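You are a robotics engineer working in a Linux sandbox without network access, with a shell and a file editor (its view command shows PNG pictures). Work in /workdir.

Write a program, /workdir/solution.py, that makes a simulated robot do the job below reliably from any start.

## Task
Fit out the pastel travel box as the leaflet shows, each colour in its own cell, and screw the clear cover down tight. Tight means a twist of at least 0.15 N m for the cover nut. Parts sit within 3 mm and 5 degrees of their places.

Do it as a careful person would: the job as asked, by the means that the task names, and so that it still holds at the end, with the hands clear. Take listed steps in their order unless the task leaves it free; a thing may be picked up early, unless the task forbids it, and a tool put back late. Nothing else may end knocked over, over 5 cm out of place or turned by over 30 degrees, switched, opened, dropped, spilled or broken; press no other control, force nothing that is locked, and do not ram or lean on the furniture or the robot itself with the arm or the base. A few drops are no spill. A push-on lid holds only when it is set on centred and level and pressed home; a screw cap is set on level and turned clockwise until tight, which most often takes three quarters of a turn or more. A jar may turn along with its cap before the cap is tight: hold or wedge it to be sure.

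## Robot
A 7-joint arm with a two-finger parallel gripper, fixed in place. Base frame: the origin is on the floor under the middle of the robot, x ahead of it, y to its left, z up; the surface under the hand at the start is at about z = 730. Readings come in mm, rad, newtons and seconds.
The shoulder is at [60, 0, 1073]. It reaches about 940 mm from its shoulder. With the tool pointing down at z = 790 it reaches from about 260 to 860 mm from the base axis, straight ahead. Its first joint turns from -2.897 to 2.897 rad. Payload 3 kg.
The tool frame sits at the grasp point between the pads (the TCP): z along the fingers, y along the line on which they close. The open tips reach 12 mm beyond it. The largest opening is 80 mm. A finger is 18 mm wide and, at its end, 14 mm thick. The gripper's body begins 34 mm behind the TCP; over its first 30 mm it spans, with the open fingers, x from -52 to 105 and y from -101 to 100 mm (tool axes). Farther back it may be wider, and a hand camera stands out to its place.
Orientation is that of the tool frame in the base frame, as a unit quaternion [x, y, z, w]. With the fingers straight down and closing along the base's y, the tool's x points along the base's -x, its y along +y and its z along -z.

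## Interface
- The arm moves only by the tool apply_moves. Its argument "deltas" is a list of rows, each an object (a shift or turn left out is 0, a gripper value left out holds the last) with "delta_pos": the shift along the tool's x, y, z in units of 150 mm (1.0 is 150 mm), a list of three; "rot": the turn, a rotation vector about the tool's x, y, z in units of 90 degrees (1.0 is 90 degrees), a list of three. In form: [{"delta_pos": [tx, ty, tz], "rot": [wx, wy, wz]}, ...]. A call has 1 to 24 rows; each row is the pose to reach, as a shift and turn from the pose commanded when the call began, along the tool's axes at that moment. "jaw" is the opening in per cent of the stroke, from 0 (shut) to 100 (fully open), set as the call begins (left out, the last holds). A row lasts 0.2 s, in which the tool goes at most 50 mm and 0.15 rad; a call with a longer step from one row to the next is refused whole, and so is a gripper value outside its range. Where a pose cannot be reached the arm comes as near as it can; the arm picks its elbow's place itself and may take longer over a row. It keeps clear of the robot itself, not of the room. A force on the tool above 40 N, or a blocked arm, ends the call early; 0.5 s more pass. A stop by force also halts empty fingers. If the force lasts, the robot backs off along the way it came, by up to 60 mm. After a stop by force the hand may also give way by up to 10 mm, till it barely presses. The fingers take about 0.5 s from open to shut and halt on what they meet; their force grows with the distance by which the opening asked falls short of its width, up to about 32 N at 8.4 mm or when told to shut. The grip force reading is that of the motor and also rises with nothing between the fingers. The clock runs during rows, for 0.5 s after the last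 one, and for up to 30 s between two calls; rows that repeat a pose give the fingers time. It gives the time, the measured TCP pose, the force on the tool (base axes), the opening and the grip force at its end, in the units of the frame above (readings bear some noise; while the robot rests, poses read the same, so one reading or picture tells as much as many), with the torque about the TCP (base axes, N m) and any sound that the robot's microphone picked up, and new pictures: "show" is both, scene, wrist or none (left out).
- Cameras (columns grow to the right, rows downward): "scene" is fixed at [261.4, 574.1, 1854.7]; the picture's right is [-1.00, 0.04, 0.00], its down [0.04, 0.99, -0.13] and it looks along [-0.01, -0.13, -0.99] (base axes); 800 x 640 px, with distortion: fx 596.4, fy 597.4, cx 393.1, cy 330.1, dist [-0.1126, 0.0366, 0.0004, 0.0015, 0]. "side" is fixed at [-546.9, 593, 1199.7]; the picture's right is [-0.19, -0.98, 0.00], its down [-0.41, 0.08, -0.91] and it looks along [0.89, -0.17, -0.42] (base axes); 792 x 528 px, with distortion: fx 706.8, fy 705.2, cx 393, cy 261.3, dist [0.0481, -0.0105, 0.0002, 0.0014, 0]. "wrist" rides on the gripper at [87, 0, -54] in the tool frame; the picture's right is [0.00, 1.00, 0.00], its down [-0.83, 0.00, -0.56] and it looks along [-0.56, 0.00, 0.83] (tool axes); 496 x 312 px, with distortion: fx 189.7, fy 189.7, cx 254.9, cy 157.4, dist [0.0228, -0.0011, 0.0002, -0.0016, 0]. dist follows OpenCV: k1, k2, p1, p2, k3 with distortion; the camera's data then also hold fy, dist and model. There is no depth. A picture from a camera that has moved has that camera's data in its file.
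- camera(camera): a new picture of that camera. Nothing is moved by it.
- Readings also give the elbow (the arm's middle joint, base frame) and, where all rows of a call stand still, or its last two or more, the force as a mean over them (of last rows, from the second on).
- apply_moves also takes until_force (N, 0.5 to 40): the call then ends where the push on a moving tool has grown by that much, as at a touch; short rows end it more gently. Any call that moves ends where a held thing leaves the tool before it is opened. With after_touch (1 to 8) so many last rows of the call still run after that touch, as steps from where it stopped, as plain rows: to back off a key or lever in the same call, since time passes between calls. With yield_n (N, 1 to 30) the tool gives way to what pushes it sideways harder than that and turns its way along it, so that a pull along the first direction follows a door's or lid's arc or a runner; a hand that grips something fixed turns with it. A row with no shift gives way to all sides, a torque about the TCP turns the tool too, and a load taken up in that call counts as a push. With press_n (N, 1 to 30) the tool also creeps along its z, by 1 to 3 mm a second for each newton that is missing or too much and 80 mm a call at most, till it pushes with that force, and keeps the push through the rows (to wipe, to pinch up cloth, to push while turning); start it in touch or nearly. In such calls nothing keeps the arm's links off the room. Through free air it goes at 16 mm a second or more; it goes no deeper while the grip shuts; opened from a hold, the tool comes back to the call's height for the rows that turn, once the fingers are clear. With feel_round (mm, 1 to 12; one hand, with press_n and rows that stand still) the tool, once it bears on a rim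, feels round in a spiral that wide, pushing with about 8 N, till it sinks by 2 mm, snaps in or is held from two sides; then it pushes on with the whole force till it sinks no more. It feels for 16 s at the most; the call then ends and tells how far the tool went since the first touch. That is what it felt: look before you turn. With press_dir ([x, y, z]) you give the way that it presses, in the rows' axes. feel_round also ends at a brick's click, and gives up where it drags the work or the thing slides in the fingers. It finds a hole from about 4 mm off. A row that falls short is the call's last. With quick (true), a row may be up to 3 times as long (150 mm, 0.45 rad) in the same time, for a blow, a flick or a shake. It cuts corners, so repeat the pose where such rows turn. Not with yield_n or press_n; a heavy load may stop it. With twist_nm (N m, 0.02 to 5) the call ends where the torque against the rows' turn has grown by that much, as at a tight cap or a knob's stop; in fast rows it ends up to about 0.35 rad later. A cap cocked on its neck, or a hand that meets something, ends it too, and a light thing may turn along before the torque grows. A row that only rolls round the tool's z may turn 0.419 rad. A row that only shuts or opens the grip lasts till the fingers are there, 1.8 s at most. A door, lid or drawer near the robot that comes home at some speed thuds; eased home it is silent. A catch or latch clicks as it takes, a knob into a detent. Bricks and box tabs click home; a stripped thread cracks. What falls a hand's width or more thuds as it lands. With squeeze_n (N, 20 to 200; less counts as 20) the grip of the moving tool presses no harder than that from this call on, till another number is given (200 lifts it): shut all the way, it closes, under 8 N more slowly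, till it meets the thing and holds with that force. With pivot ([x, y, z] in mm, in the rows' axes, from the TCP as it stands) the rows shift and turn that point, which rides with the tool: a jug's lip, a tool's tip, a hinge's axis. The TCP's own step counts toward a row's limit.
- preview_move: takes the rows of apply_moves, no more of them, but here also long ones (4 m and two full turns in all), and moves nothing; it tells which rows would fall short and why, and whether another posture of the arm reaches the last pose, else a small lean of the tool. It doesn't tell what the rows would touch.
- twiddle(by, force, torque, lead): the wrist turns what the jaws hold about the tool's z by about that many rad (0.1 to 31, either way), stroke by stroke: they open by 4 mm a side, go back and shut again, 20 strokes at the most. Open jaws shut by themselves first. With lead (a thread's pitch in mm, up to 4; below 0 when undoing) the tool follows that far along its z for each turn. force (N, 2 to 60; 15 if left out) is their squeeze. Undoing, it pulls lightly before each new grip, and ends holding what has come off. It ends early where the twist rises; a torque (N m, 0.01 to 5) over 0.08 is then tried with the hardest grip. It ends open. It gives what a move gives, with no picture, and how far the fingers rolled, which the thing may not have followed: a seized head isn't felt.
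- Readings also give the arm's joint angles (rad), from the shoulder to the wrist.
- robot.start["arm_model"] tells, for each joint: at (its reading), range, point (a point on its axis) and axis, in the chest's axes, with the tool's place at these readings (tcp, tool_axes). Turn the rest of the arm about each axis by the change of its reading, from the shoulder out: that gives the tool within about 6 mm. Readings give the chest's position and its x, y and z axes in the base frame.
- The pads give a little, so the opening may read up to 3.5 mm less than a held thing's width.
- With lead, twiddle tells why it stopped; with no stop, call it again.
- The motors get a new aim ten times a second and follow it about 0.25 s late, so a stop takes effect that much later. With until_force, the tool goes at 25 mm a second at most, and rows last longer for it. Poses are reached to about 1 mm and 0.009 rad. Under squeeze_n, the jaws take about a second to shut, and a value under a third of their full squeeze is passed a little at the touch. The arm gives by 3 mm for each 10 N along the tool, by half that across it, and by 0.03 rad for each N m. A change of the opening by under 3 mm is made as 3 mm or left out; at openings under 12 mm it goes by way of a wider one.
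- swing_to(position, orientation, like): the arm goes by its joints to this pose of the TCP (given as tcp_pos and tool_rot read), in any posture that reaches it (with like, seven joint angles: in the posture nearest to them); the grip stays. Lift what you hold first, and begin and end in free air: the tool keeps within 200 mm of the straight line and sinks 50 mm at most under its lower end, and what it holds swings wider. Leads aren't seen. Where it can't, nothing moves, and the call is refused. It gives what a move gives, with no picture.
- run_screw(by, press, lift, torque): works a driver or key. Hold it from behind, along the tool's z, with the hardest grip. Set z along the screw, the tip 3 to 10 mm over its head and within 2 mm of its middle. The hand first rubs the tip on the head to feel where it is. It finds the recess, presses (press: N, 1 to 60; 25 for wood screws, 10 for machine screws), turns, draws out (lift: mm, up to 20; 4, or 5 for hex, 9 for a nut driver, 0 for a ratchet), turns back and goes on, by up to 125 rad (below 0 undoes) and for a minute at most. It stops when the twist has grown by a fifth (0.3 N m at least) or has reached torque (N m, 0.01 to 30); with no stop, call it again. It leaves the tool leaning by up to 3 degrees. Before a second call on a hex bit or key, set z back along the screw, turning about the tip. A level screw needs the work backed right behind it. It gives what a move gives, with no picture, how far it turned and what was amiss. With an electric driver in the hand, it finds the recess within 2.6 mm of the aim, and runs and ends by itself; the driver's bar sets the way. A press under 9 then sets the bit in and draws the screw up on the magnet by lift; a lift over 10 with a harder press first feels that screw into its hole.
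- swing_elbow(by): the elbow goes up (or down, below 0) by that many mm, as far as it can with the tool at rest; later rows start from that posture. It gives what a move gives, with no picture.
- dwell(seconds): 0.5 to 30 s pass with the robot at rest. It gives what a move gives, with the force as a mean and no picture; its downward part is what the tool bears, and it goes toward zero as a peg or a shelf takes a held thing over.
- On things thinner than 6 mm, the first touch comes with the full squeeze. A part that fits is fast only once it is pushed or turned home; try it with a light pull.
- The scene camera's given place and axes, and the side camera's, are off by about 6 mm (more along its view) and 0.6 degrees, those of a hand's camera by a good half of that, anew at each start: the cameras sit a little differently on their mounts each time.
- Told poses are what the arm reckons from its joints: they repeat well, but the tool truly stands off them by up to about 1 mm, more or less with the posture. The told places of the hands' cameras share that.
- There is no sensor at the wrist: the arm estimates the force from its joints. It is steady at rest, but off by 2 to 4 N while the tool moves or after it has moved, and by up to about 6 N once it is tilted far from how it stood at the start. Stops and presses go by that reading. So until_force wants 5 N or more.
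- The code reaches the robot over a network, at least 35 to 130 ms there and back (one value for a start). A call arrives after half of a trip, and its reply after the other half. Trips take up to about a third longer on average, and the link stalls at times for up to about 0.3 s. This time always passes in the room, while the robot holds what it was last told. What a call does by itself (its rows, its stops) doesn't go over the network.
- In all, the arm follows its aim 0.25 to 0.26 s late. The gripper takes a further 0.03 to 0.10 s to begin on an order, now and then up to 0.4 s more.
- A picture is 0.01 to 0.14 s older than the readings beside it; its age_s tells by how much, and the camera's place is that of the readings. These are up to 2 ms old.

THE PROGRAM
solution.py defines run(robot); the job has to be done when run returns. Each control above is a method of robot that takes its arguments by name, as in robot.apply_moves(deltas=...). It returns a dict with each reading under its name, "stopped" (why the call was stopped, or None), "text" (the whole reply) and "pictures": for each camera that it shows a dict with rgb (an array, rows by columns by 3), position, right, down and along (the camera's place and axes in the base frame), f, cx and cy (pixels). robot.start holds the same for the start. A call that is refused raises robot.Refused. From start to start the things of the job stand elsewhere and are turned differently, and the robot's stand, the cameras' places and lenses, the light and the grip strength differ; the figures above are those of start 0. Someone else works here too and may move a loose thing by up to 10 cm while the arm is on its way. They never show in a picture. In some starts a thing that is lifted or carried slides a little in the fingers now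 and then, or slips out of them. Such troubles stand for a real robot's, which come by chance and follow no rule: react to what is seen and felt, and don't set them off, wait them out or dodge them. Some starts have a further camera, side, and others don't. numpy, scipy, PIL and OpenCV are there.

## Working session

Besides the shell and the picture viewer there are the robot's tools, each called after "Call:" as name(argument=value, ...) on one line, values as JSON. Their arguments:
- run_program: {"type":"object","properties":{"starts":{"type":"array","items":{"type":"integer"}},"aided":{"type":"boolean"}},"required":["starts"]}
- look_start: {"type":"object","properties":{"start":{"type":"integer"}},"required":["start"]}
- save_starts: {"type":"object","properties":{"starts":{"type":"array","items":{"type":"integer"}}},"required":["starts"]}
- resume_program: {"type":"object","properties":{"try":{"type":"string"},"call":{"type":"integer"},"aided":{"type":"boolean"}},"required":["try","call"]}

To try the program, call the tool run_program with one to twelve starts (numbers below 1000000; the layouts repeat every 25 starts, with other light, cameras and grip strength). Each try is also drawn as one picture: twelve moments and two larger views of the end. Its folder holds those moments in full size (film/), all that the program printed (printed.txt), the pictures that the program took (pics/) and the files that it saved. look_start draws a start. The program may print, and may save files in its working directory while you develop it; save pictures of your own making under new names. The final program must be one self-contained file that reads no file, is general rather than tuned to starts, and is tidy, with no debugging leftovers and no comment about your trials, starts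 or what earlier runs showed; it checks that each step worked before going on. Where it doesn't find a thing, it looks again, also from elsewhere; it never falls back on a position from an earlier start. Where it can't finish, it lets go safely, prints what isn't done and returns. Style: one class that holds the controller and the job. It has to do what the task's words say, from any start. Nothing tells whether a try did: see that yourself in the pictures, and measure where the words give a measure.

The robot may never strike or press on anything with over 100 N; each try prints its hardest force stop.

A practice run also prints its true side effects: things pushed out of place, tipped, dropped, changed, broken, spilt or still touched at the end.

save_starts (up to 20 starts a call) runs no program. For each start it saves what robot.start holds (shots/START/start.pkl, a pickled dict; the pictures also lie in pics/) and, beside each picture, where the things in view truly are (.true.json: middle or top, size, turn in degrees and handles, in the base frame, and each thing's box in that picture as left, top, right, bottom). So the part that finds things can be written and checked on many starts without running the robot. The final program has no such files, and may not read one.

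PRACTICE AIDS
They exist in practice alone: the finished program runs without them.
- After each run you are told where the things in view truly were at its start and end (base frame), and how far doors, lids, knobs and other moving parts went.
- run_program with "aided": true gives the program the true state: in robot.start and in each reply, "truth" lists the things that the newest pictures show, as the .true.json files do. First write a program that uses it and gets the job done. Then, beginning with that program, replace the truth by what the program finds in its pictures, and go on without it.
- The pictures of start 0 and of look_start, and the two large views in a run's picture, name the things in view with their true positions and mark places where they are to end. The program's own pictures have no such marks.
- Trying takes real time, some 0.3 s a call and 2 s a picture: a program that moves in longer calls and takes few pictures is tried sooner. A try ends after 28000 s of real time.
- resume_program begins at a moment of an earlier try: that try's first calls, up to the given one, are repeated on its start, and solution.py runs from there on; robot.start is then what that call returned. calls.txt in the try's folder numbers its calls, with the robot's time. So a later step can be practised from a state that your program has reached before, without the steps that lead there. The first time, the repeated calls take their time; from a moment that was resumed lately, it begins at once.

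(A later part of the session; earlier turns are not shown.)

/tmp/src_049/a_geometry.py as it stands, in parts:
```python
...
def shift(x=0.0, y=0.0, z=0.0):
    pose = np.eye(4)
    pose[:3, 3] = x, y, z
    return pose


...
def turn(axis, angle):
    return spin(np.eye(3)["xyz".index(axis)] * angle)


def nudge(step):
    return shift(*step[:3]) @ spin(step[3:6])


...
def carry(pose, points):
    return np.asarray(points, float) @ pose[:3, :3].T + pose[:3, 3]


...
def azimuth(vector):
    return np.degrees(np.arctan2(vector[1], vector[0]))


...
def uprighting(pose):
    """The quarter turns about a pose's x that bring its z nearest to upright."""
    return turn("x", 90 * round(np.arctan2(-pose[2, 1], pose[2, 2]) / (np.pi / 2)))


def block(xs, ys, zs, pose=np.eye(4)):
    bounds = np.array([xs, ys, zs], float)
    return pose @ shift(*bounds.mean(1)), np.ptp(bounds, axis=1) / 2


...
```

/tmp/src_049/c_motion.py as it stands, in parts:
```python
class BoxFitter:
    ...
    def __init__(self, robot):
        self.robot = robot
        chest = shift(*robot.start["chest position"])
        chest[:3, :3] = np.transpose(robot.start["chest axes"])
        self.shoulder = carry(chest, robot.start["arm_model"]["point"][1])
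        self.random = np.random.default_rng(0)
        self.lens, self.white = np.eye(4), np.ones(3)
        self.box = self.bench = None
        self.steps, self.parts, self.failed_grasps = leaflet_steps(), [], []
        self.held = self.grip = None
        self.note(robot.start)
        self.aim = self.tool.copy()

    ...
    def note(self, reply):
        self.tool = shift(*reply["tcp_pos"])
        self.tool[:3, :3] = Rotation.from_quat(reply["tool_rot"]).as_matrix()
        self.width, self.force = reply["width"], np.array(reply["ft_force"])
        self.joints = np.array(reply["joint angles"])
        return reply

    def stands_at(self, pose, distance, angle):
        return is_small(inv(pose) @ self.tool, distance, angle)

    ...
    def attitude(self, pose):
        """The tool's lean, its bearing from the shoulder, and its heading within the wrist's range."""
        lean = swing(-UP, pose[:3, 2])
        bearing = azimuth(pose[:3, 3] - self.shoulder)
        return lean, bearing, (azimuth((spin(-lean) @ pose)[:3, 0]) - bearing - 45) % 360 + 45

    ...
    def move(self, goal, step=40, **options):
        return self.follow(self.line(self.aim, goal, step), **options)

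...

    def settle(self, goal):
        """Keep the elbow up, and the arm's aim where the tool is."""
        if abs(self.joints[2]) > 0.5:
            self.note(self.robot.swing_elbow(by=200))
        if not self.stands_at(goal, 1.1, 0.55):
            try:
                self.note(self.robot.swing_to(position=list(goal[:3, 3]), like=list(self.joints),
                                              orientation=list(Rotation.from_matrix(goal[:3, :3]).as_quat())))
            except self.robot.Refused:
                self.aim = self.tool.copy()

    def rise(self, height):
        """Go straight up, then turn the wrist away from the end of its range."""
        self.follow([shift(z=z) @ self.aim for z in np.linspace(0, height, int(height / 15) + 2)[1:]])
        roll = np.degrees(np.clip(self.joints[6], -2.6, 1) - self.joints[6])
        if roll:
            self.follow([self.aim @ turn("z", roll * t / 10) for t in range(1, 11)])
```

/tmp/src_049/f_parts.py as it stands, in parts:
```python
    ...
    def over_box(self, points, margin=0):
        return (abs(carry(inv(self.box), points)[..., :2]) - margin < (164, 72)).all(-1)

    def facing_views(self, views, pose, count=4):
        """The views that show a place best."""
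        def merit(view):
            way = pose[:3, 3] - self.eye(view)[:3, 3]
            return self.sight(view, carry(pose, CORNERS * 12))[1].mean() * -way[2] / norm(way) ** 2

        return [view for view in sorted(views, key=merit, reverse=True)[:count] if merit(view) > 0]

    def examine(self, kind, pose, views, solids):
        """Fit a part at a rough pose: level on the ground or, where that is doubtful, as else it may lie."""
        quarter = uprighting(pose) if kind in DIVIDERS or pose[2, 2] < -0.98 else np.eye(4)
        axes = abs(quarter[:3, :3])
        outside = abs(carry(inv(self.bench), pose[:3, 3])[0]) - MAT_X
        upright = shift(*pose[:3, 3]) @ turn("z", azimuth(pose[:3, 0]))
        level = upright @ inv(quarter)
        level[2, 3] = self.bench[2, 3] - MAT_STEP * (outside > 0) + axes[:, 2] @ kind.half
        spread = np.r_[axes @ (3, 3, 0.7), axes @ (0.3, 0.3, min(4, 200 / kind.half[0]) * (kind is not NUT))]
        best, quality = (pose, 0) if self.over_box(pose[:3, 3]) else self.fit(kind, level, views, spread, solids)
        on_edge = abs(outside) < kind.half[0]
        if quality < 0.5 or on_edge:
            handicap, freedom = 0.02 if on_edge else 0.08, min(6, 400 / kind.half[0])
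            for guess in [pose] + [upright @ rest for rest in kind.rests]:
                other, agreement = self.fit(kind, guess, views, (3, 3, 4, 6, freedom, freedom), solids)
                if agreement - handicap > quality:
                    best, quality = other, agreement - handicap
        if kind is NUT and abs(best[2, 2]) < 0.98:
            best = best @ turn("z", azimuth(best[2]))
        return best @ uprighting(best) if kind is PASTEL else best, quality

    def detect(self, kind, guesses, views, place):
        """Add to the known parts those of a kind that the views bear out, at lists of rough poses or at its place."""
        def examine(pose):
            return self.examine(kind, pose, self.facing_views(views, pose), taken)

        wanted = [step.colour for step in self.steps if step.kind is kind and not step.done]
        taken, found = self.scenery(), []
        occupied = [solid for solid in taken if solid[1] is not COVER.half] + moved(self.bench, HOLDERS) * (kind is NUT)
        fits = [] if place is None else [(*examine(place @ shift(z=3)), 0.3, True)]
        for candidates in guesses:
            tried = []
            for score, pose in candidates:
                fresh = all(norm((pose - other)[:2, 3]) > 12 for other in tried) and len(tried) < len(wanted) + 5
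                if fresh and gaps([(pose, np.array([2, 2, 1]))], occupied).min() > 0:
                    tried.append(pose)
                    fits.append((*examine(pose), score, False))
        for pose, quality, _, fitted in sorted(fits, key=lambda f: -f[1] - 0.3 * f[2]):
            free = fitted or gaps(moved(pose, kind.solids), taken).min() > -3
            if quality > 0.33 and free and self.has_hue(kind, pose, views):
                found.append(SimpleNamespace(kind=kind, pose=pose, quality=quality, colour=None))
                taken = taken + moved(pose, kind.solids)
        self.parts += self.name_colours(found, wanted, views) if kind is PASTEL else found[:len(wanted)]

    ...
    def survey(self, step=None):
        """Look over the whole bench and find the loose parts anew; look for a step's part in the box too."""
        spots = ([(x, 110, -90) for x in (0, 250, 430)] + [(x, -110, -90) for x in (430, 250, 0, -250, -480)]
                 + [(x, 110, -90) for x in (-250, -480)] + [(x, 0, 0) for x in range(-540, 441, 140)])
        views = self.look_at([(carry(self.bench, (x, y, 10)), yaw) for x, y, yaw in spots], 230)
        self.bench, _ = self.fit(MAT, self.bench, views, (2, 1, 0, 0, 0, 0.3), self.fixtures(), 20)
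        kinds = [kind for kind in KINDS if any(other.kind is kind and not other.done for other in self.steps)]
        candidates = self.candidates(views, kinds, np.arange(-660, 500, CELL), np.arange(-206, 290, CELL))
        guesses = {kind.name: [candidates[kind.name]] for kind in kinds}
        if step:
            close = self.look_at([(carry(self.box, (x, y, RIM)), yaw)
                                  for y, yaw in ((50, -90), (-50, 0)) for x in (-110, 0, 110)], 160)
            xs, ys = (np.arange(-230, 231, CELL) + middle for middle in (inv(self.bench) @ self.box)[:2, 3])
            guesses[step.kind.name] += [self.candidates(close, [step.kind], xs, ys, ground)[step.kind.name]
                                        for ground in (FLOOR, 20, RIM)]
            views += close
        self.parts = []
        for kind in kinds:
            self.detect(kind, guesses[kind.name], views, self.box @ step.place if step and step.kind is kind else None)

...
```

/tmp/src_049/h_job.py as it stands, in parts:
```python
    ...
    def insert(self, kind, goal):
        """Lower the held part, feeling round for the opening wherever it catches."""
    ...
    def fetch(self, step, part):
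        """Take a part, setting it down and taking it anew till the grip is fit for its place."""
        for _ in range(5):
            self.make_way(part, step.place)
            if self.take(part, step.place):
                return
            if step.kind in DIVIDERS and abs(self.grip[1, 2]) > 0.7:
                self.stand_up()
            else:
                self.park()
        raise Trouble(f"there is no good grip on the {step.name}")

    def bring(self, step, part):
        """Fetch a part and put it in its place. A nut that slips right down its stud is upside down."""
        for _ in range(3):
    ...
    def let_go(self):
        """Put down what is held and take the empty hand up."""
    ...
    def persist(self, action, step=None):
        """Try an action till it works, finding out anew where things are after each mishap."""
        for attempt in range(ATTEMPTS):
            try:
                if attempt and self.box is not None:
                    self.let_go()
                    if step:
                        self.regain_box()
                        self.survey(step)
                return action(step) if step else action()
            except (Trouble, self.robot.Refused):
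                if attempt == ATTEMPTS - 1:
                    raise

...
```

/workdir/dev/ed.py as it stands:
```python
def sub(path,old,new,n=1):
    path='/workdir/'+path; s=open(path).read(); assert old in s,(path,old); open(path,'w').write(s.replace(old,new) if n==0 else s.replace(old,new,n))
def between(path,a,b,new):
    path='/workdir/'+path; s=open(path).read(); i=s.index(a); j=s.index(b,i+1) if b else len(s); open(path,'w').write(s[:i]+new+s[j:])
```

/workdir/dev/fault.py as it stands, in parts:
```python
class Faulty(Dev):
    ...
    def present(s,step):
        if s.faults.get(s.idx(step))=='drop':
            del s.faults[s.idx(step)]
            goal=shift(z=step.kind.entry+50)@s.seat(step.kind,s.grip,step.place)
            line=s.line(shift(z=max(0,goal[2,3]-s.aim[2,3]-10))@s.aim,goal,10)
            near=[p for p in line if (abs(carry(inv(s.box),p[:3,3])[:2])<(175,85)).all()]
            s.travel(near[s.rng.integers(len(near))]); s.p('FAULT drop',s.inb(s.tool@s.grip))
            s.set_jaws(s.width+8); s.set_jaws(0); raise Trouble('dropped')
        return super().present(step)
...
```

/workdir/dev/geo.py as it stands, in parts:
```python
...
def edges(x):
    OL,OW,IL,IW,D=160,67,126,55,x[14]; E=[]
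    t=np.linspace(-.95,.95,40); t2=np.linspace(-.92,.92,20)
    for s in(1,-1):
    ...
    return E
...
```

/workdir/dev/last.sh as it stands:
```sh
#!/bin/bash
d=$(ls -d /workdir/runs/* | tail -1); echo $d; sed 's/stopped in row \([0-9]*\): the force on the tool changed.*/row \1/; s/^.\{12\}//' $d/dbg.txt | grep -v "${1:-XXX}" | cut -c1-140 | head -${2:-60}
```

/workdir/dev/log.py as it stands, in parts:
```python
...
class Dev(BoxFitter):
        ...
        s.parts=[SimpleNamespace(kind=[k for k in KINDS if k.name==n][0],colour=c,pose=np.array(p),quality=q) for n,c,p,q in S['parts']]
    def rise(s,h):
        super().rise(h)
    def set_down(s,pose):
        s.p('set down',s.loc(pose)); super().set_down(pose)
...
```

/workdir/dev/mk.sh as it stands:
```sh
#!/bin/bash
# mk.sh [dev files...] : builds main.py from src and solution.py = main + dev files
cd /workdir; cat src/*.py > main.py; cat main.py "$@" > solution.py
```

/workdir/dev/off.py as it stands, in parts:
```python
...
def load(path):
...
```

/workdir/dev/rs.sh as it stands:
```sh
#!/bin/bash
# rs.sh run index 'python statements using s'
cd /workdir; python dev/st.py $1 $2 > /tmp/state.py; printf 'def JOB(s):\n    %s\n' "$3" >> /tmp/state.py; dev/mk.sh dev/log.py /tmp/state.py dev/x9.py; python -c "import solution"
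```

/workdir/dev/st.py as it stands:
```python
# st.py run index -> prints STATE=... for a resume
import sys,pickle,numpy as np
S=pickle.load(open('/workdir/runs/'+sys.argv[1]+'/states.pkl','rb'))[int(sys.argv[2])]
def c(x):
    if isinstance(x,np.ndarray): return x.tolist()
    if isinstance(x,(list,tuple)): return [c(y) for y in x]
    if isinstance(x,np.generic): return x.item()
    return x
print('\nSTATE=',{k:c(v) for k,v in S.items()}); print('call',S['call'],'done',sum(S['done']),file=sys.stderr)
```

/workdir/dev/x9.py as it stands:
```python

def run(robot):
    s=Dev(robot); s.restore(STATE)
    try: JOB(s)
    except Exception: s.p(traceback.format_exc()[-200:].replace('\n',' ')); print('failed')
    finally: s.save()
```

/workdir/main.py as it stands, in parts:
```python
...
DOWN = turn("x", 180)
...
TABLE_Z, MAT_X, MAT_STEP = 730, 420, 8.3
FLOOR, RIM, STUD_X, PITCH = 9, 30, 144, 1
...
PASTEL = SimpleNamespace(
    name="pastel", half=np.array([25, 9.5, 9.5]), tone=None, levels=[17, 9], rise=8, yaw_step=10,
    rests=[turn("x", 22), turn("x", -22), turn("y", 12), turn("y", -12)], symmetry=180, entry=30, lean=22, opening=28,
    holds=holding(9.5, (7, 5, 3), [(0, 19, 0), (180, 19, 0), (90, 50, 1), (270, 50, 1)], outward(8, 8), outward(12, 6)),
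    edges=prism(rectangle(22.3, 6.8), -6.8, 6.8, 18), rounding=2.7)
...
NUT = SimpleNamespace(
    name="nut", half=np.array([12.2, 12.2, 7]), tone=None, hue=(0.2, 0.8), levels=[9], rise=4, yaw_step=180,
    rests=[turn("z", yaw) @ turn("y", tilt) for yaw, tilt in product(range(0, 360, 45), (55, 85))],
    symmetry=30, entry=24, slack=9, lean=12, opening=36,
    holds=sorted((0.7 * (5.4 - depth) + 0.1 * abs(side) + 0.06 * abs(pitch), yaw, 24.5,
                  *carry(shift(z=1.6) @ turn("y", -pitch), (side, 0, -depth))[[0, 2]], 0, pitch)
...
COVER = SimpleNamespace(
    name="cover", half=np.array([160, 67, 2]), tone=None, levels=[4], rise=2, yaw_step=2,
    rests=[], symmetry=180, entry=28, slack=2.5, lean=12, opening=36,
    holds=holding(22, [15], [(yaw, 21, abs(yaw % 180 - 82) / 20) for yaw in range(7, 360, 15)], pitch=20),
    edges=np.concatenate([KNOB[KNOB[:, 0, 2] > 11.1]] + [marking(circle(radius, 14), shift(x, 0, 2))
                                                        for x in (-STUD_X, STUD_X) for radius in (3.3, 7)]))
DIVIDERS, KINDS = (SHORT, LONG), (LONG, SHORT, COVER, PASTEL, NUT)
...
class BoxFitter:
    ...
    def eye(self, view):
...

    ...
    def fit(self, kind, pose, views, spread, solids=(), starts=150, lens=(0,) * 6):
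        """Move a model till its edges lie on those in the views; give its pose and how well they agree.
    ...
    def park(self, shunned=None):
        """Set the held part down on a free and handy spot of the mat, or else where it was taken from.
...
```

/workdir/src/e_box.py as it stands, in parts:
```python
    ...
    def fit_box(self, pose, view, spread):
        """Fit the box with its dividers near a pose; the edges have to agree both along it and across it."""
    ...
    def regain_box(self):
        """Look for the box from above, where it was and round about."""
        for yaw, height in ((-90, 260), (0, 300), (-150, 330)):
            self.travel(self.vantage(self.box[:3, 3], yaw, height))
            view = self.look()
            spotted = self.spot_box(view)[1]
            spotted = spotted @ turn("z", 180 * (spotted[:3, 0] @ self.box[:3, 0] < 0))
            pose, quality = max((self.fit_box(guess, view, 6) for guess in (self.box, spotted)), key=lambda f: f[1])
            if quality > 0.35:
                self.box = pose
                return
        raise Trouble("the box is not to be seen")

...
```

```bash
cd /workdir && python - <<'E'
import sys; sys.path.insert(0,'dev')
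from ed import *
between('src/f_parts.py','    def examine(self','    def detect(self','''    def examine(self, kind, pose, views, solids):
        """Fit a part at a rough pose: level on the ground or, where that is doubtful, as else it may lie."""
        outside = abs(carry(inv(self.bench), pose[:3, 3])[0]) - MAT_X
        upright = shift(*pose[:3, 3]) @ turn("z", azimuth(pose[:3, 0]))
        quarters = [uprighting(pose) if kind in DIVIDERS or pose[2, 2] < -0.98 else np.eye(4)]
        if kind is NUT and len(views) > 1:
            quarters = [np.eye(4), DOWN]
        fits = [(pose, 0)]
        for quarter in [] if self.over_box(pose[:3, 3]) else quarters:
            axes, level = abs(quarter[:3, :3]), upright @ inv(quarter)
            level[2, 3] = self.bench[2, 3] - MAT_STEP * (outside > 0) + axes[:, 2] @ kind.half
            spread = np.r_[axes @ (3, 3, 0.7), axes @ (0.3, 0.3, min(4, 200 / kind.half[0]) * (kind is not NUT))]
            fits.append(self.fit(kind, level, views, spread, solids))
        on_edge = abs(outside) < kind.half[0]
        if likeliest(fits)[1] < 0.5 or on_edge:
            handicap, freedom = 0.02 if on_edge else 0.08, min(6, 400 / kind.half[0])
            ground = self.bench[2, 3] - MAT_STEP * (outside > -kind.half[0])
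            for guess in [pose] + [upright @ rest for rest in kind.rests]:
                other, agreement = self.fit(kind, guess, views, (3, 3, 4, 6, freedom, freedom), solids)
                if carry(other, kind.edges[:, 0])[:, 2].min() > ground - 3:
                    fits.append((other, agreement - handicap))
        best, quality = likeliest(fits)
        if kind is NUT and abs(best[2, 2]) < 0.98:
            best = best @ turn("z", azimuth(best[2]))
        return best @ uprighting(best) if kind is PASTEL else best, quality

    def trace_cover(self, views):
        """Search the views from where the cover left the fingers for how it leans on the box: a score and its pose."""
        pose = shift(z=self.bench[2, 3] + RIM + 12 - self.dropped[2, 3]) @ self.dropped
        views, best = self.facing_views(views, pose, 6), (pose, 0)
        for pivot in self.random.choice((-STUD_X, 0, STUD_X), 60):
            jump = self.random.normal(size=6) * ((0, 0, 0, 4, 5, 2) if pivot else (6, 6, 8, 4, 5, 2))
            guess = best[0] @ shift(pivot) @ nudge(jump) @ shift(-pivot)
            best = likeliest([best, self.fit(COVER, guess, views, (5, 5, 5, 4, 2, 2), starts=60)])
        return best[::-1]

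''')
sub('src/a_geometry.py','''def block(xs''','''def likeliest(fits):
    """Of pairs of a pose and its quality, the best."""
    return max(fits, key=lambda fit: fit[1])


def block(xs''')
sub('src/e_box.py','''max((self.fit_box(guess, view, 6) for guess in (self.box, spotted)), key=lambda f: f[1])''','''likeliest(self.fit_box(guess, view, 6) for guess in (self.box, spotted))''')
sub('src/f_parts.py','''            views += close
''','''            views += close
            if step.kind is COVER and self.dropped is not None:
                guesses[COVER.name].append([self.trace_cover(views)])
''')
sub('src/c_motion.py','self.held = self.grip = None','self.held = self.grip = self.dropped = None')
sub('src/h_job.py','''            self.park()
        self.held = self.grip = None
''','''            self.park()
        elif self.held and self.held.kind is COVER:
            self.dropped = self.tool @ self.grip
        self.held = self.grip = None
''')
between('src/c_motion.py','    def settle(self','    def rise(self','''    def swing_to(self, pose, joints):
        """Go to a pose by the joints, in the posture nearest to the given angles."""
        try:
            self.note(self.robot.swing_to(position=list(pose[:3, 3]), like=list(joints),
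                                          orientation=list(Rotation.from_matrix(pose[:3, :3]).as_quat())))
        except self.robot.Refused:
            self.aim = self.tool.copy()

    def settle(self, goal):
        """Keep the elbow up, and the arm's aim where the tool is."""
        if abs(self.joints[2]) > 0.5:
            self.note(self.robot.swing_elbow(by=200))
        if not self.stands_at(goal, 1.1, 0.55):
            self.swing_to(goal, self.joints)

    def unwind(self):
        """Where work near the base has wound the shoulder round, turn it back with the hand high up."""
        if abs(self.joints[2]) > 1.2:
            self.move(shift(z=self.bench[2, 3] + 340 - self.aim[2, 3]) @ self.aim)
            self.swing_to(self.aim, [np.radians(self.attitude(self.aim)[1]), 0, 0, *self.joints[3:]])

''')
sub('src/h_job.py','''                if attempt and self.box is not None:
                    self.let_go()
                    if step:
                        self.regain_box()
                        self.survey(step)
''','''                if attempt and self.box is not None:
                    self.let_go()
                self.unwind()
                if attempt and step:
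                    self.regain_box()
                    self.survey(step)
''')
E
grep -n "unwind\|dropped" src/*.py; grep -o '"joint angles": [^]]*' -r start0 | head -2; python - <<'E'
import pickle,glob,numpy as np
for p in sorted(glob.glob('/workdir/shots/*/start.pkl'))[:30]:
    s=pickle.load(open(p,'rb')); print(np.round(s['joint angles'],2)[:3],end=' ')
E
```

```text
src/c_motion.py:13:        self.held = self.grip = self.dropped = None
src/c_motion.py:161:    def unwind(self):
src/f_parts.py:123:        pose = shift(z=self.bench[2, 3] + RIM + 12 - self.dropped[2, 3]) @ self.dropped
src/f_parts.py:194:            if step.kind is COVER and self.dropped is not None:
src/h_job.py:196:            self.dropped = self.tool @ self.grip
src/h_job.py:207:                self.unwind()
[ 1.16 -0.15  0.  ] [ 0.54 -0.12  0.  ] [-0.44 -0.56 -0.04] [0.82 0.02 0.02] [ 0.13 -0.22  0.03] [ 0.49 -0.34  0.  ] [ 1.41 -0.03  0.04] [ 0.4  -0.44  0.  ] [ 0.09 -0.52  0.  ] [ 1.02 -0.08  0.  ] [ 0.59 -0.37  0.  ] [-0.06 -0.3  -0.11] [ 0.8  -0.12  0.02] [ 0.66 -0.46 -0.01] [ 0.64 -0.22  0.02] [ 0.92 -0.17  0.67] [ 0.99 -0.04  0.  ] [ 1.14 -0.25  0.01] [ 0.7  -0.28  1.09] [ 0.73 -0.34  0.01] [ 0.12 -0.38  0.01] [ 0.54 -0.24  0.01] [ 0.14 -0.53  0.  ] [ 1.11 -0.06  0.02] [ 0.08 -0.32  0.  ] [ 1.13 -0.06  0.01] [ 0.86 -0.01  0.01] [ 0.42 -0.62 -0.06] [ 0.64 -0.22  0.  ] [-0.04 -0.62 -0.01] 
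```

```bash
cd /workdir && python - <<'E'
import sys; sys.path.insert(0,'dev')
from ed import *
sub('src/c_motion.py','self.bench[2, 3] + 340 - self.aim[2, 3]','TABLE_Z + 350 - self.aim[2, 3]')
sub('dev/log.py','''    def rise(s,h):
        super().rise(h)
''','''    def unwind(s):
        j=s.joints; super().unwind()
        if abs(j[2])>1.2: s.p('UNWIND',j,s.joints)
''')
import pickle
for r in ('050_start69','050_start64','050_start68','050_start80','050_start66'):
    S=pickle.load(open(f'runs/{r}/states.pkl','rb')); print(r,[(i,s['call'],sum(s['done'])) for i,s in enumerate(S)][-9:])
E
dev/rs.sh 050_start69 17 'pass'
```

```text
050_start69 [(14, 523, 11), (15, 542, 12), (16, 629, 12), (17, 654, 13), (18, 724, 13), (19, 791, 13), (20, 859, 13), (21, 925, 13), (22, 993, 13)]
050_start64 [(17, 566, 15), (18, 630, 15), (19, 660, 16), (20, 706, 17), (21, 772, 17), (22, 824, 17), (23, 877, 17), (24, 929, 17), (25, 982, 17)]
050_start68 [(18, 598, 15), (19, 616, 16), (20, 680, 16), (21, 724, 17), (22, 789, 17), (23, 842, 17), (24, 894, 17), (25, 947, 17), (26, 1001, 17)]
050_start80 [(17, 618, 14), (18, 638, 15), (19, 657, 16), (20, 699, 17), (21, 766, 17), (22, 818, 17), (23, 872, 17), (24, 926, 17), (25, 978, 17)]
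050_start66 [(19, 652, 16), (20, 696, 17), (21, 717, 18), (22, 924, 19), (23, 989, 19), (24, 1069, 19), (25, 1145, 19), (26, 1222, 19), (27, 1303, 19)]call 654 done 13
```

```bash
cd /workdir && dev/rs.sh 050_start69 17 '[s.persist(s.install,t) for t in s.steps[13:15]]'
```

```text
call 654 done 13
```

Call:
resume_program(try="050_start69", call=654)

```text
start 69: the program ran to its end; ended at 1267 s after 101 calls; force stops 0; side effects: none; picture: runs/051_start69/film.png
truly, at the start (base frame, mm): pastel travel box middle [577.0, 120.0, 764.0], turned -90.0 degrees; short divider middle [694.0, 392.0, 747.0], turned -120.0 degrees; short divider middle [705.0, 168.0, 747.0], turned -90.0 degrees; short divider middle [705.0, 16.0, 747.0], turned -90.0 degrees; long divider middle [432.0, 120.0, 747.0], turned -90.0 degrees; long divider middle [468.0, 120.0, 747.0], turned -90.0 degrees; jumbo pastel middle [463.0, 479.0, 748.0], turned 87.0 degrees; jumbo pastel middle [502.0, 356.0, 748.0], turned 36.0 degrees; jumbo pastel middle [569.0, 359.0, 748.0], turned -123.0 degrees; jumbo pastel middle [415.0, 511.0, 748.0], turned -122.0 degrees; jumbo pastel middle [577.0, 429.0, 748.0], turned 61.0 degrees; jumbo pastel middle [686.0, 493.0, 748.0], turned 171.0 degrees; jumbo pastel middle [488.0, 599.0, 739.0], turned -91.0 degrees; jumbo pastel middle [670.0, 572.0, 739.0], turned -18.0 degrees; jumbo pastel middle [622.0, 612.0, 739.0], turned -139.0 degrees; jumbo pastel middle [743.0, 470.0, 748.0], turned 73.0 degrees
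truly, at the end (base frame, mm): pastel travel box middle [579.0, 119.0, 764.0], turned -90.0 degrees; short divider middle [589.0, 56.0, 755.0], turned -180.0 degrees; short divider middle [589.0, 184.0, 755.0], turned 0.0 degrees; short divider middle [589.0, 120.0, 755.0], turned 0.0 degrees; long divider middle [570.0, 119.0, 755.0], turned -90.0 degrees; long divider middle [607.0, 119.0, 755.0], turned -90.0 degrees; jumbo pastel middle [627.0, 215.0, 756.0], turned 90.0 degrees; jumbo pastel middle [627.0, 151.0, 756.0], turned 90.0 degrees; jumbo pastel middle [627.0, 87.0, 756.0], turned -90.0 degrees; jumbo pastel middle [627.0, 23.0, 756.0], turned -90.0 degrees; jumbo pastel middle [588.0, 215.0, 756.0], turned 90.0 degrees; jumbo pastel middle [588.0, 152.0, 756.0], turned 90.0 degrees; jumbo pastel middle [589.0, 87.0, 756.0], turned -90.0 degrees; jumbo pastel middle [589.0, 23.0, 756.0], turned -90.0 degrees; jumbo pastel middle [550.0, 216.0, 756.0], turned -90.0 degrees; jumbo pastel middle [551.0, 151.0, 756.0], turned 90.0 degrees
```

```bash
cd /workdir && dev/last.sh "^ *\(brown\|black\|nut\|cover\) " 30; dev/rs.sh 050_start68 21 's.dropped=s.box@shift(166,0,103)@turn("z",127); s.survey(s.steps[17]); s.persist(s.install,s.steps[17])'
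```

```text
/workdir/runs/051_start69
 UNWIND [ 2.8 -0.5 -2.7  2.2 -0.7  0.6 -0.9] [ 0.4 -0.  -0.2  2.1 -0.2  1.1 -1.3]
 == 13 white real 2
   locate [0] white [-485.6 28.9 10.9 | 131.4 p-5.5 r-0.2] 0.37
   locate [0, 1] white [-491.6 34.2 1.5 | 131.0 p-0.0 r-0.0] 0.53
   locate [0, 2] white [-491.7 34.3 1.2 | 130.7 p0.0 r0.0] 0.47
   take [-488.9 31.1 15.3 | -49.0 p-20.0 r-0.0] gap 9.2 cost 1.5 direct True t 0.1 w 18.0 [0.6 -0.0 14.3 | 180.0 p20.0 r0.0]
   settle [-90.9 -36.8 112.2 | 0.2 p-20.0 r0.0] [0.1 0.6 0.5] [ 0.2  0.1 -0. ] [-0.3  0.4  0.7  2.4  0.2  0.4 -1.5]
   box [3] [-0.6 0.7 0.0 | 0.1 p0.0 r0.0] 0.68 0.72 
   grip 3 [0.4 0.0 14.5 | 180.0 p20.2 r-0.0] 0.52 0.59 0.3
   box [4] [-0.6 -0.3 0.0 | -0.1 p0.0 r0.0] 0.55 0.64 
   grip 4 [0.2 0.1 14.4 | 180.0 p20.3 r-0.0] 0.63 0.62 0.3
   goal [-91.2 -37.9 46.2 | -0.0 p-20.3 r-0.0] off [-4.0 -0.0 -11.6 | 0.0 p-0.4 r-0.0]
   box [5] [0.9 -0.1 0.0 | 0.0 p0.0 r0.0] 0.66 0.69 
   inspect 5 [-0.2 -0.3 0.0 | -0.0 p0.0 r0.0] 0.82 white
 == 14 grey real 19
   locate [6] grey [-88.1 -39.3 16.4 | 3.3 p11.9 r-0.6] 0.74
   no grasp [-88.1 -39.3 16.4 | 3.3 p11.9 r-0.6] 1.5
   take [-210.6 -139.9 24.3 | -3.0 p-0.1 r0.0] gap 12.2 cost 0.0 direct True t 1.5 w 40.0 
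   TROUBLE the hand cannot get at the pastel
 == recover
 box [7] [0.5 -0.2 0.0 | -0.0 p0.0 r0.0] 0.7 0.7 
 box [7] [0.5 -0.2 0.0 | 0.0 p0.0 r0.0] 0.7 0.7 
 regain 7 [0.5 -0.2 0.0 | -0.0 p0.0 r0.0]
 survey 6 to pic 31
     grey 0.57 [-349.8 155.7 9.8 | 163.3 p-0.0 r-0.1]
 == 14 grey real 96
   locate [32] grey [-350.6 156.3 9.5 | 162.9 p0.0 r-0.0] 0.56
   locate [32, 33] grey [-350.8 156.6 9.5 | 163.7 p0.0 r-0.0] 0.45
   take [-339.0 152.7 23.3 | -17.1 p-20.0 r-0.0] gap 6.1 cost 1.6 direct True t 0.1 w 18.1 [-6.4 -0.0 16.8 | 180.0 p20.0 r0.0]
   settle [-19.5 -36.3 112.1 | 0.2 p-20.0 r0.0] [-0.1 -0.2  0.3] [-0.2  0.1  0.2] [-0.5  0.4  0.7  2.4  0.3  0.4 -1.7]call 724 done 17
```

Call:
resume_program(try="050_start68", call=789)

```text
start 68: the program ran to its end; ended at 1279 s after 66 calls; force stops 0; side effects: none; picture: runs/052_start68/film.png
truly, at the start (base frame, mm): pastel travel box middle [543.0, -72.0, 764.0], turned -90.0 degrees; short divider middle [642.0, 208.0, 747.0], turned 0.0 degrees; short divider middle [671.0, -23.0, 747.0], turned -90.0 degrees; short divider middle [672.0, -175.0, 747.0], turned -90.0 degrees; long divider middle [398.0, -73.0, 747.0], turned -90.0 degrees; long divider middle [434.0, -73.0, 747.0], turned -90.0 degrees; jumbo pastel middle [531.0, 221.0, 748.0], turned -90.0 degrees; jumbo pastel middle [505.0, 299.0, 748.0], turned 37.0 degrees; jumbo pastel middle [367.0, 147.0, 748.0], turned -90.0 degrees; jumbo pastel middle [399.0, 287.0, 748.0], turned 147.0 degrees; jumbo pastel middle [575.0, 297.0, 748.0], turned 101.0 degrees; jumbo pastel middle [653.0, 370.0, 739.0], turned -172.0 degrees; jumbo pastel middle [389.0, 464.0, 739.0], turned -91.0 degrees; jumbo pastel middle [591.0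, 139.0, 748.0], turned -94.0 degrees; jumbo pastel middle [565.0, 422.0, 739.0], turned 87.0 degrees; jumbo pastel middle [653.0, 279.0, 748.0], turned -159.0 degrees
truly, at the end (base frame, mm): pastel travel box middle [543.0, -72.0, 764.0], turned -90.0 degrees; short divider middle [554.0, -135.0, 755.0], turned 0.0 degrees; short divider middle [552.0, -7.0, 755.0], turned 1.0 degrees; short divider middle [553.0, -71.0, 755.0], turned 1.0 degrees; long divider middle [534.0, -71.0, 755.0], turned -90.0 degrees; long divider middle [572.0, -71.0, 755.0], turned -89.0 degrees; jumbo pastel middle [590.0, 24.0, 756.0], turned -89.0 degrees; jumbo pastel middle [590.0, -39.0, 756.0], turned -90.0 degrees; jumbo pastel middle [590.0, -103.0, 756.0], turned -89.0 degrees; jumbo pastel middle [592.0, -168.0, 756.0], turned 91.0 degrees; jumbo pastel middle [553.0, 24.0, 756.0], turned 91.0 degrees; jumbo pastel middle [553.0, -40.0, 756.0], turned 91.0 degrees; jumbo pastel middle [553.0, -104.0, 756.0], turned -89.0 degrees; jumbo pastel middle [554.0, -168.0, 756.0], turned -90.0 degrees; jumbo pastel middle [514.0, 24.0, 756.0], turned 91.0 degrees; jumbo pastel middle [515.0, -40.0, 756.0], turned -89.0 degrees
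```

```bash
cd /workdir && dev/last.sh XXX 30; dev/rs.sh 050_start64 21 's.dropped=s.box@shift(136,9,105)@turn("z",136); s.survey(s.steps[17]); s.persist(s.install,s.steps[17])'
```

```text
/workdir/runs/052_start68
 SHORT [6.9 141.4 157.9 | -90.0 p10.0 r0.0] at [-8.2 115.8 200.1 | -91.9 p10.0 r-10.3] [ 0.   0.4 -0.1  1.8 -0.2  1.1  0. ] []
 survey 3 to pic 22
     cover 0.47 [172.1 -1.1 42.4 | 125.4 p5.0 r22.0]
     nut 0.69 [381.8 64.2 7.2 | 0.0 p0.0 r-0.0]
     nut 0.58 [185.8 -121.0 7.6 | 0.0 p-0.0 r0.1]
 == 17 cover real 48
   locate [23]  [172.2 -1.2 42.5 | 125.4 p5.0 r22.0] 0.58
   locate [23, 24]  [172.2 -1.1 42.5 | 125.4 p5.0 r21.8] 0.57
   take [178.8 1.7 60.0 | -151.2 p22.4 r2.1] gap 15.5 cost 0.3 direct True t 0.0 w 21.4 [-0.2 -0.0 19.4 | 82.0 p0.0 r-0.0]
   box [25] [0.1 0.1 0.0 | 0.1 p0.0 r0.0] 0.59 0.58 
   grip 25 [-0.2 -0.0 18.8 | 82.2 p-0.1 r0.1] 0.55 0.64 1.2
   box [26] [-0.4 0.0 0.0 | 0.0 p0.0 r0.0] 0.53 0.48 
   grip 26 [-0.6 0.2 18.3 | 82.2 p-0.3 r0.2] 0.57 0.6 1.2
   goal [0.0 -0.5 50.3 | -97.8 p0.2 r-0.3] off [-0.0 0.3 -24.4 | -0.0 p0.2 r0.1]
   STOP [-0.4 0.3 51.9 | -97.8 p-0.0 r-0.2] F [ 0.6 -0.7 -1.4] w 21.4 row 7
   box [27] [0.2 -0.3 0.0 | 0.0 p0.0 r0.0] 0.59 0.59 
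   inspect 27 [-0.8 0.3 0.3 | 0.3 p-0.0 r0.0] 0.69 call 772 done 17
```

Call:
resume_program(try="050_start64", call=772)

```text
start 64: the program ran to its end; ended at 1246 s after 66 calls; force stops 0; side effects: none; picture: runs/053_start64/film.png
truly, at the start (base frame, mm): pastel travel box middle [359.0, 458.0, 764.0], turned -45.0 degrees; short divider middle [274.0, 794.0, 747.0], turned 48.0 degrees; short divider middle [448.0, 513.0, 747.0], turned -40.0 degrees; short divider middle [523.0, 474.0, 747.0], turned -45.0 degrees; long divider middle [256.0, 355.0, 747.0], turned -45.0 degrees; long divider middle [281.0, 380.0, 747.0], turned -45.0 degrees; jumbo pastel middle [156.0, 675.0, 748.0], turned 42.0 degrees; jumbo pastel middle [5.0, 598.0, 748.0], turned -36.0 degrees; jumbo pastel middle [112.0, 598.0, 748.0], turned 36.0 degrees; jumbo pastel middle [-33.0, 750.0, 739.0], turned 135.0 degrees; jumbo pastel middle [71.0, 547.0, 748.0], turned -150.0 degrees; jumbo pastel middle [220.0, 721.0, 748.0], turned -33.0 degrees; jumbo pastel middle [50.0, 836.0, 739.0], turned 12.0 degrees; jumbo pastel middle [245.0, 642.0, 748.0], turned -49.0 degrees; jumbo pastel middle [160.0, 557.0, 748.0], turned -41.0 degrees; jumbo pastel middle [153.0, 803.0, 748.0], turned 0.0 degrees
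truly, at the end (base frame, mm): pastel travel box middle [345.0, 444.0, 764.0], turned -45.0 degrees; short divider middle [397.0, 405.0, 755.0], turned 45.0 degrees; short divider middle [352.0, 451.0, 755.0], turned 45.0 degrees; short divider middle [306.0, 496.0, 755.0], turned 45.0 degrees; long divider middle [338.0, 437.0, 755.0], turned -45.0 degrees; long divider middle [365.0, 464.0, 755.0], turned -45.0 degrees; jumbo pastel middle [311.0, 545.0, 756.0], turned 135.0 degrees; jumbo pastel middle [357.0, 500.0, 756.0], turned -45.0 degrees; jumbo pastel middle [401.0, 455.0, 756.0], turned -45.0 degrees; jumbo pastel middle [446.0, 410.0, 756.0], turned 135.0 degrees; jumbo pastel middle [284.0, 518.0, 756.0], turned -43.0 degrees; jumbo pastel middle [330.0, 473.0, 756.0], turned -45.0 degrees; jumbo pastel middle [375.0, 428.0, 756.0], turned -45.0 degrees; jumbo pastel middle [420.0, 383.0, 756.0], turned -45.0 degrees; jumbo pastel middle [257.0, 492.0, 756.0], turned -45.0 degrees; jumbo pastel middle [301.0, 447.0, 756.0], turned -46.0 degrees
```

```bash
cd /workdir && dev/last.sh XXX 30; dev/rs.sh 050_start66 23 's.persist(s.install,s.steps[19])'
```

```text
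/workdir/runs/053_start64
 survey 3 to pic 23
     cover 0.42 [137.0 -0.8 47.4 | 138.0 p-10.5 r12.6]
     nut 0.65 [404.2 39.7 7.2 | -0.0 p-0.0 r-0.0]
     nut 0.59 [390.1 -126.3 6.8 | 0.0 p0.0 r-0.0]
 == 17 cover real 51
   locate [24]  [136.8 -0.9 47.3 | 138.0 p-10.7 r13.0] 0.56
   locate [24, 25]  [136.9 -1.1 47.4 | 138.0 p-10.7 r12.6] 0.57
   take [137.1 4.6 65.5 | -142.5 p11.1 r-12.6] gap 8.9 cost 0.2 direct True t 0.0 w 21.5 [-0.5 -0.0 19.6 | 82.0 p0.0 r-0.0]
   box [26] [-0.1 0.2 0.0 | 0.0 p0.0 r0.0] 0.57 0.56 
   grip 26 [-1.8 -0.0 18.0 | 81.7 p-0.6 r-4.0] 0.35 0.55 8.0
   box [27] [0.2 -0.0 0.0 | -0.1 p0.0 r0.0] 0.53 0.52 
   grip 27 [-1.5 -0.2 17.9 | 81.9 p-0.6 r-4.1] 0.56 0.56 0.8
   goal [-0.6 -2.7 49.8 | -98.1 p-4.1 r-0.0] off [-1.6 -0.3 -24.2 | 0.1 p-0.0 r-0.2]
   STOP [-0.2 -2.6 51.4 | -98.1 p-4.1 r-0.0] F [-0.8  0.1 -1.8] w 21.5 row 7
   box [28] [-0.2 -0.5 0.0 | 0.1 p0.0 r0.0] 0.59 0.59 
   inspect 28 [-0.9 -0.9 0.2 | -0.0 p-0.0 r0.0] 0.67 call 989 done 19
```

Call:
resume_program(try="050_start66", call=989)

```text
start 66: the program ran to its end; ended at 1862 s after 280 calls; force stops 1, the hardest at 40 N; side effects: none; picture: runs/054_start66/film.png
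truly, at the start (base frame, mm): pastel travel box middle [579.0, 18.0, 764.0], turned -90.0 degrees; short divider middle [708.0, 217.0, 747.0], turned -90.0 degrees; short divider middle [707.0, 65.0, 747.0], turned -90.0 degrees; short divider middle [707.0, -87.0, 747.0], turned -90.0 degrees; long divider middle [434.0, 18.0, 747.0], turned -90.0 degrees; long divider middle [470.0, 18.0, 747.0], turned -90.0 degrees; jumbo pastel middle [617.0, 302.0, 748.0], turned -31.0 degrees; jumbo pastel middle [461.0, 248.0, 748.0], turned 178.0 degrees; jumbo pastel middle [570.0, 229.0, 748.0], turned -96.0 degrees; jumbo pastel middle [479.0, 408.0, 748.0], turned -129.0 degrees; jumbo pastel middle [610.0, 398.0, 748.0], turned -136.0 degrees; jumbo pastel middle [704.0, 496.0, 739.0], turned 34.0 degrees; jumbo pastel middle [513.0, 521.0, 739.0], turned 40.0 degrees; jumbo pastel middle [673.0, 217.0, 748.0], turned -67.0 degrees; jumbo pastel middle [544.0, 403.0, 748.0], turned -67.0 degrees; jumbo pastel middle [693.0, 404.0, 748.0], turned -168.0 degrees
truly, at the end (base frame, mm): pastel travel box middle [581.0, 21.0, 764.0], turned -90.0 degrees; short divider middle [591.0, 85.0, 755.0], turned 180.0 degrees; short divider middle [591.0, 21.0, 755.0], turned 180.0 degrees; short divider middle [590.0, -43.0, 755.0], turned 0.0 degrees; long divider middle [572.0, 21.0, 755.0], turned -91.0 degrees; long divider middle [610.0, 21.0, 755.0], turned -90.0 degrees; jumbo pastel middle [629.0, 118.0, 756.0], turned -90.0 degrees; jumbo pastel middle [629.0, 54.0, 756.0], turned 89.0 degrees; jumbo pastel middle [628.0, -10.0, 756.0], turned -90.0 degrees; jumbo pastel middle [628.0, -74.0, 756.0], turned 89.0 degrees; jumbo pastel middle [592.0, 118.0,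 756.0], turned -90.0 degrees; jumbo pastel middle [591.0, 53.0, 756.0], turned 89.0 degrees; jumbo pastel middle [590.0, -10.0, 756.0], turned -91.0 degrees; jumbo pastel middle [590.0, -74.0, 756.0], turned 90.0 degrees; jumbo pastel middle [554.0, 116.0, 756.0], turned -91.0 degrees; jumbo pastel middle [554.0, 53.0, 756.0], turned 90.0 degrees
```

```bash
cd /workdir && dev/last.sh "wrench F\|box \[" 50; grep -B8 -A6 "passed its" runs/050_start66/dbg.txt | cut -c1-150
```

```text
/workdir/runs/054_start66
 == 19 nut real 0
   locate [0]  [40.6 -116.4 7.0 | 0.0 p0.0 r-0.0] 0.68
   locate [0, 1]  [40.4 -115.5 7.5 | 0.0 p-0.0 r-0.1] 0.57
   locate [0, 2]  [40.2 -115.5 7.8 | 0.0 p-0.0 r-0.0] 0.55
   take [41.1 -117.4 17.4 | -70.0 p-30.1 r0.0] gap 2.5 cost 17.9 direct False t 6.2 w 23.1 [2.7 -0.0 9.9 | -72.5 p-9.8 r-28.5]
   set down [40.0 -150.0 17.0 | -115.7 p19.2 r73.0]
   STOP [51.0 -154.5 19.2 | 160.2 p43.9 r0.1] F [0.8 0.8 0.2] w 23.1 row 11
   locate [3]  [40.0 -150.0 17.0 | -115.7 p19.2 r73.0] 0.55
   take [36.3 -150.1 23.9 | -27.1 p45.4 r-13.8] gap 4.1 cost 8.5 direct False t 4.3 w 40.2 
   TROUBLE the nut is not where it was
 == recover
 regain 4 [0.1 0.0 0.0 | -0.0 p0.0 r0.0]
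 survey 1 to pic 28
     nut 0.66 [60.9 -158.5 7.4 | 0.0 p-0.0 r0.0]
 == 19 nut real 133
   locate [29]  [60.1 -158.0 6.7 | 0.0 p0.0 r-0.0] 0.67
   locate [29, 30]  [60.0 -158.0 7.2 | 0.0 p0.0 r-0.0] 0.66
   take [60.1 -158.0 14.9 | -50.0 p0.0 r0.0] gap 2.9 cost 0.2 direct True t 0.1 w 24.5 [-0.2 0.0 8.3 | -50.0 p-0.0 r-0.0]
   grip 31 [-0.3 0.3 7.9 | -50.0 p0.2 r-0.2] 0.55 0.66 0.6
   grip 32 [-0.4 0.4 7.6 | -50.0 p0.3 r-0.3] 0.53 0.62 0.4
   goal [-143.6 0.2 48.6 | -20.0 p0.4 r-0.0] off [-0.2 -0.0 -20.5 | -0.1 p0.3 r0.1]
   STOP [-143.8 -0.2 54.6 | -19.9 p0.1 r-0.1] F [1.4 0.2 1.2] w 24.5 row 6
   wrench True [-144.2 -0.4 48.2 | 102.7 p0.1 r0.1] 23.1 23.1 23.1 23.1 24.1 24.8 j7 -2.7 -1.7 F [ 1.2  1.1 -1.7]
   inspect 36 [0.2 -0.7 0.0 | -0.0 p0.0 r0.0] 0.58 
 159  287.6      nut 0.71 [418.8 16.2 7.6 | -0.0 p2.5 r-0.6]
 159  287.6      nut 0.64 [186.8 -148.8 7.6 | -0.0 p0.0 r0.0]
 159  287.6  == 1 short divider real 834
 161  320.4    locate [62]  [-14.3 17.9 24.3 | 95.6 p12.8 r-89.3] 0.61
 163  331.7    locate [62, 63]  [-14.6 17.9 24.3 | 95.5 p12.7 r-89.7] 0.54
 167  337.7    take [-14.2 15.9 33.1 | -84.4 p-12.8 r-0.7] gap 10.1 cost 4.1 direct False t 17.8 w 14.7 [0.5 0.0 9.1 | 180.0 p0.0 r90.0]
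 169  340.7    grip 64 [0.5 1.0 8.5 | -179.8 p-0.4 r89.9] 0.41 0.36 1.3
 169  340.7    set down [420.9 -86.0 2.0 | 90.0 p0.0 r-90.0]
 171  345.1    STOP [421.6 -86.6 13.3 | -89.8 p0.5 r0.1] F [ 2.1 -0.4 -0.1] w 14.7 stopped in row 11: the force on the tool passed its limit at 40 N (
 173  347.5    push [451.4 -86.0 5.3 | 0.0 p0.0 r0.0] [-33.  -0.   0.]
 176  355.5    STOP [432.6 -87.0 5.9 | -0.3 p0.0 r0.2] F [2.  0.5 0.4] w 0.0 stopped in row 8: the force on the tool changed by as much as was asked; 
 178  357.8    pushed 19.0
 180  365.5    locate [65]  [420.8 -86.4 -0.4 | 90.0 p0.0 r-0.0] 0.73
 182  369.9    locate [65, 66]  [420.6 -86.6 -0.4 | 89.9 p0.0 r0.0] 0.65
 186  376.1    take [422.0 -86.4 14.5 | -90.0 p-0.0 r3.0] gap 2.9 cost 1.9 direct True t 2.8 w 2.8 [0.1 -0.0 15.0 | 180.0 p0.0 r0.0]
```

```bash
cd /workdir && python - <<'E'
import sys; sys.path.insert(0,'dev')
from ed import *
sub('dev/fault.py',"near=[p for p in line if (abs(carry(inv(s.box),p[:3,3])[:2])<(175,85)).all()]","near=[p for p in line if (abs(carry(inv(s.box),p[:3,3])[:2])<(175,85)).all()] if s.rng.random()<.6 else line")
E
dev/mk.sh dev/log.py dev/fault.py && python -c "import solution" && rm -f runs/0[12]*/log.pkl runs/03*/log.pkl; du -sh runs
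```

```text
8.0G	runs
```

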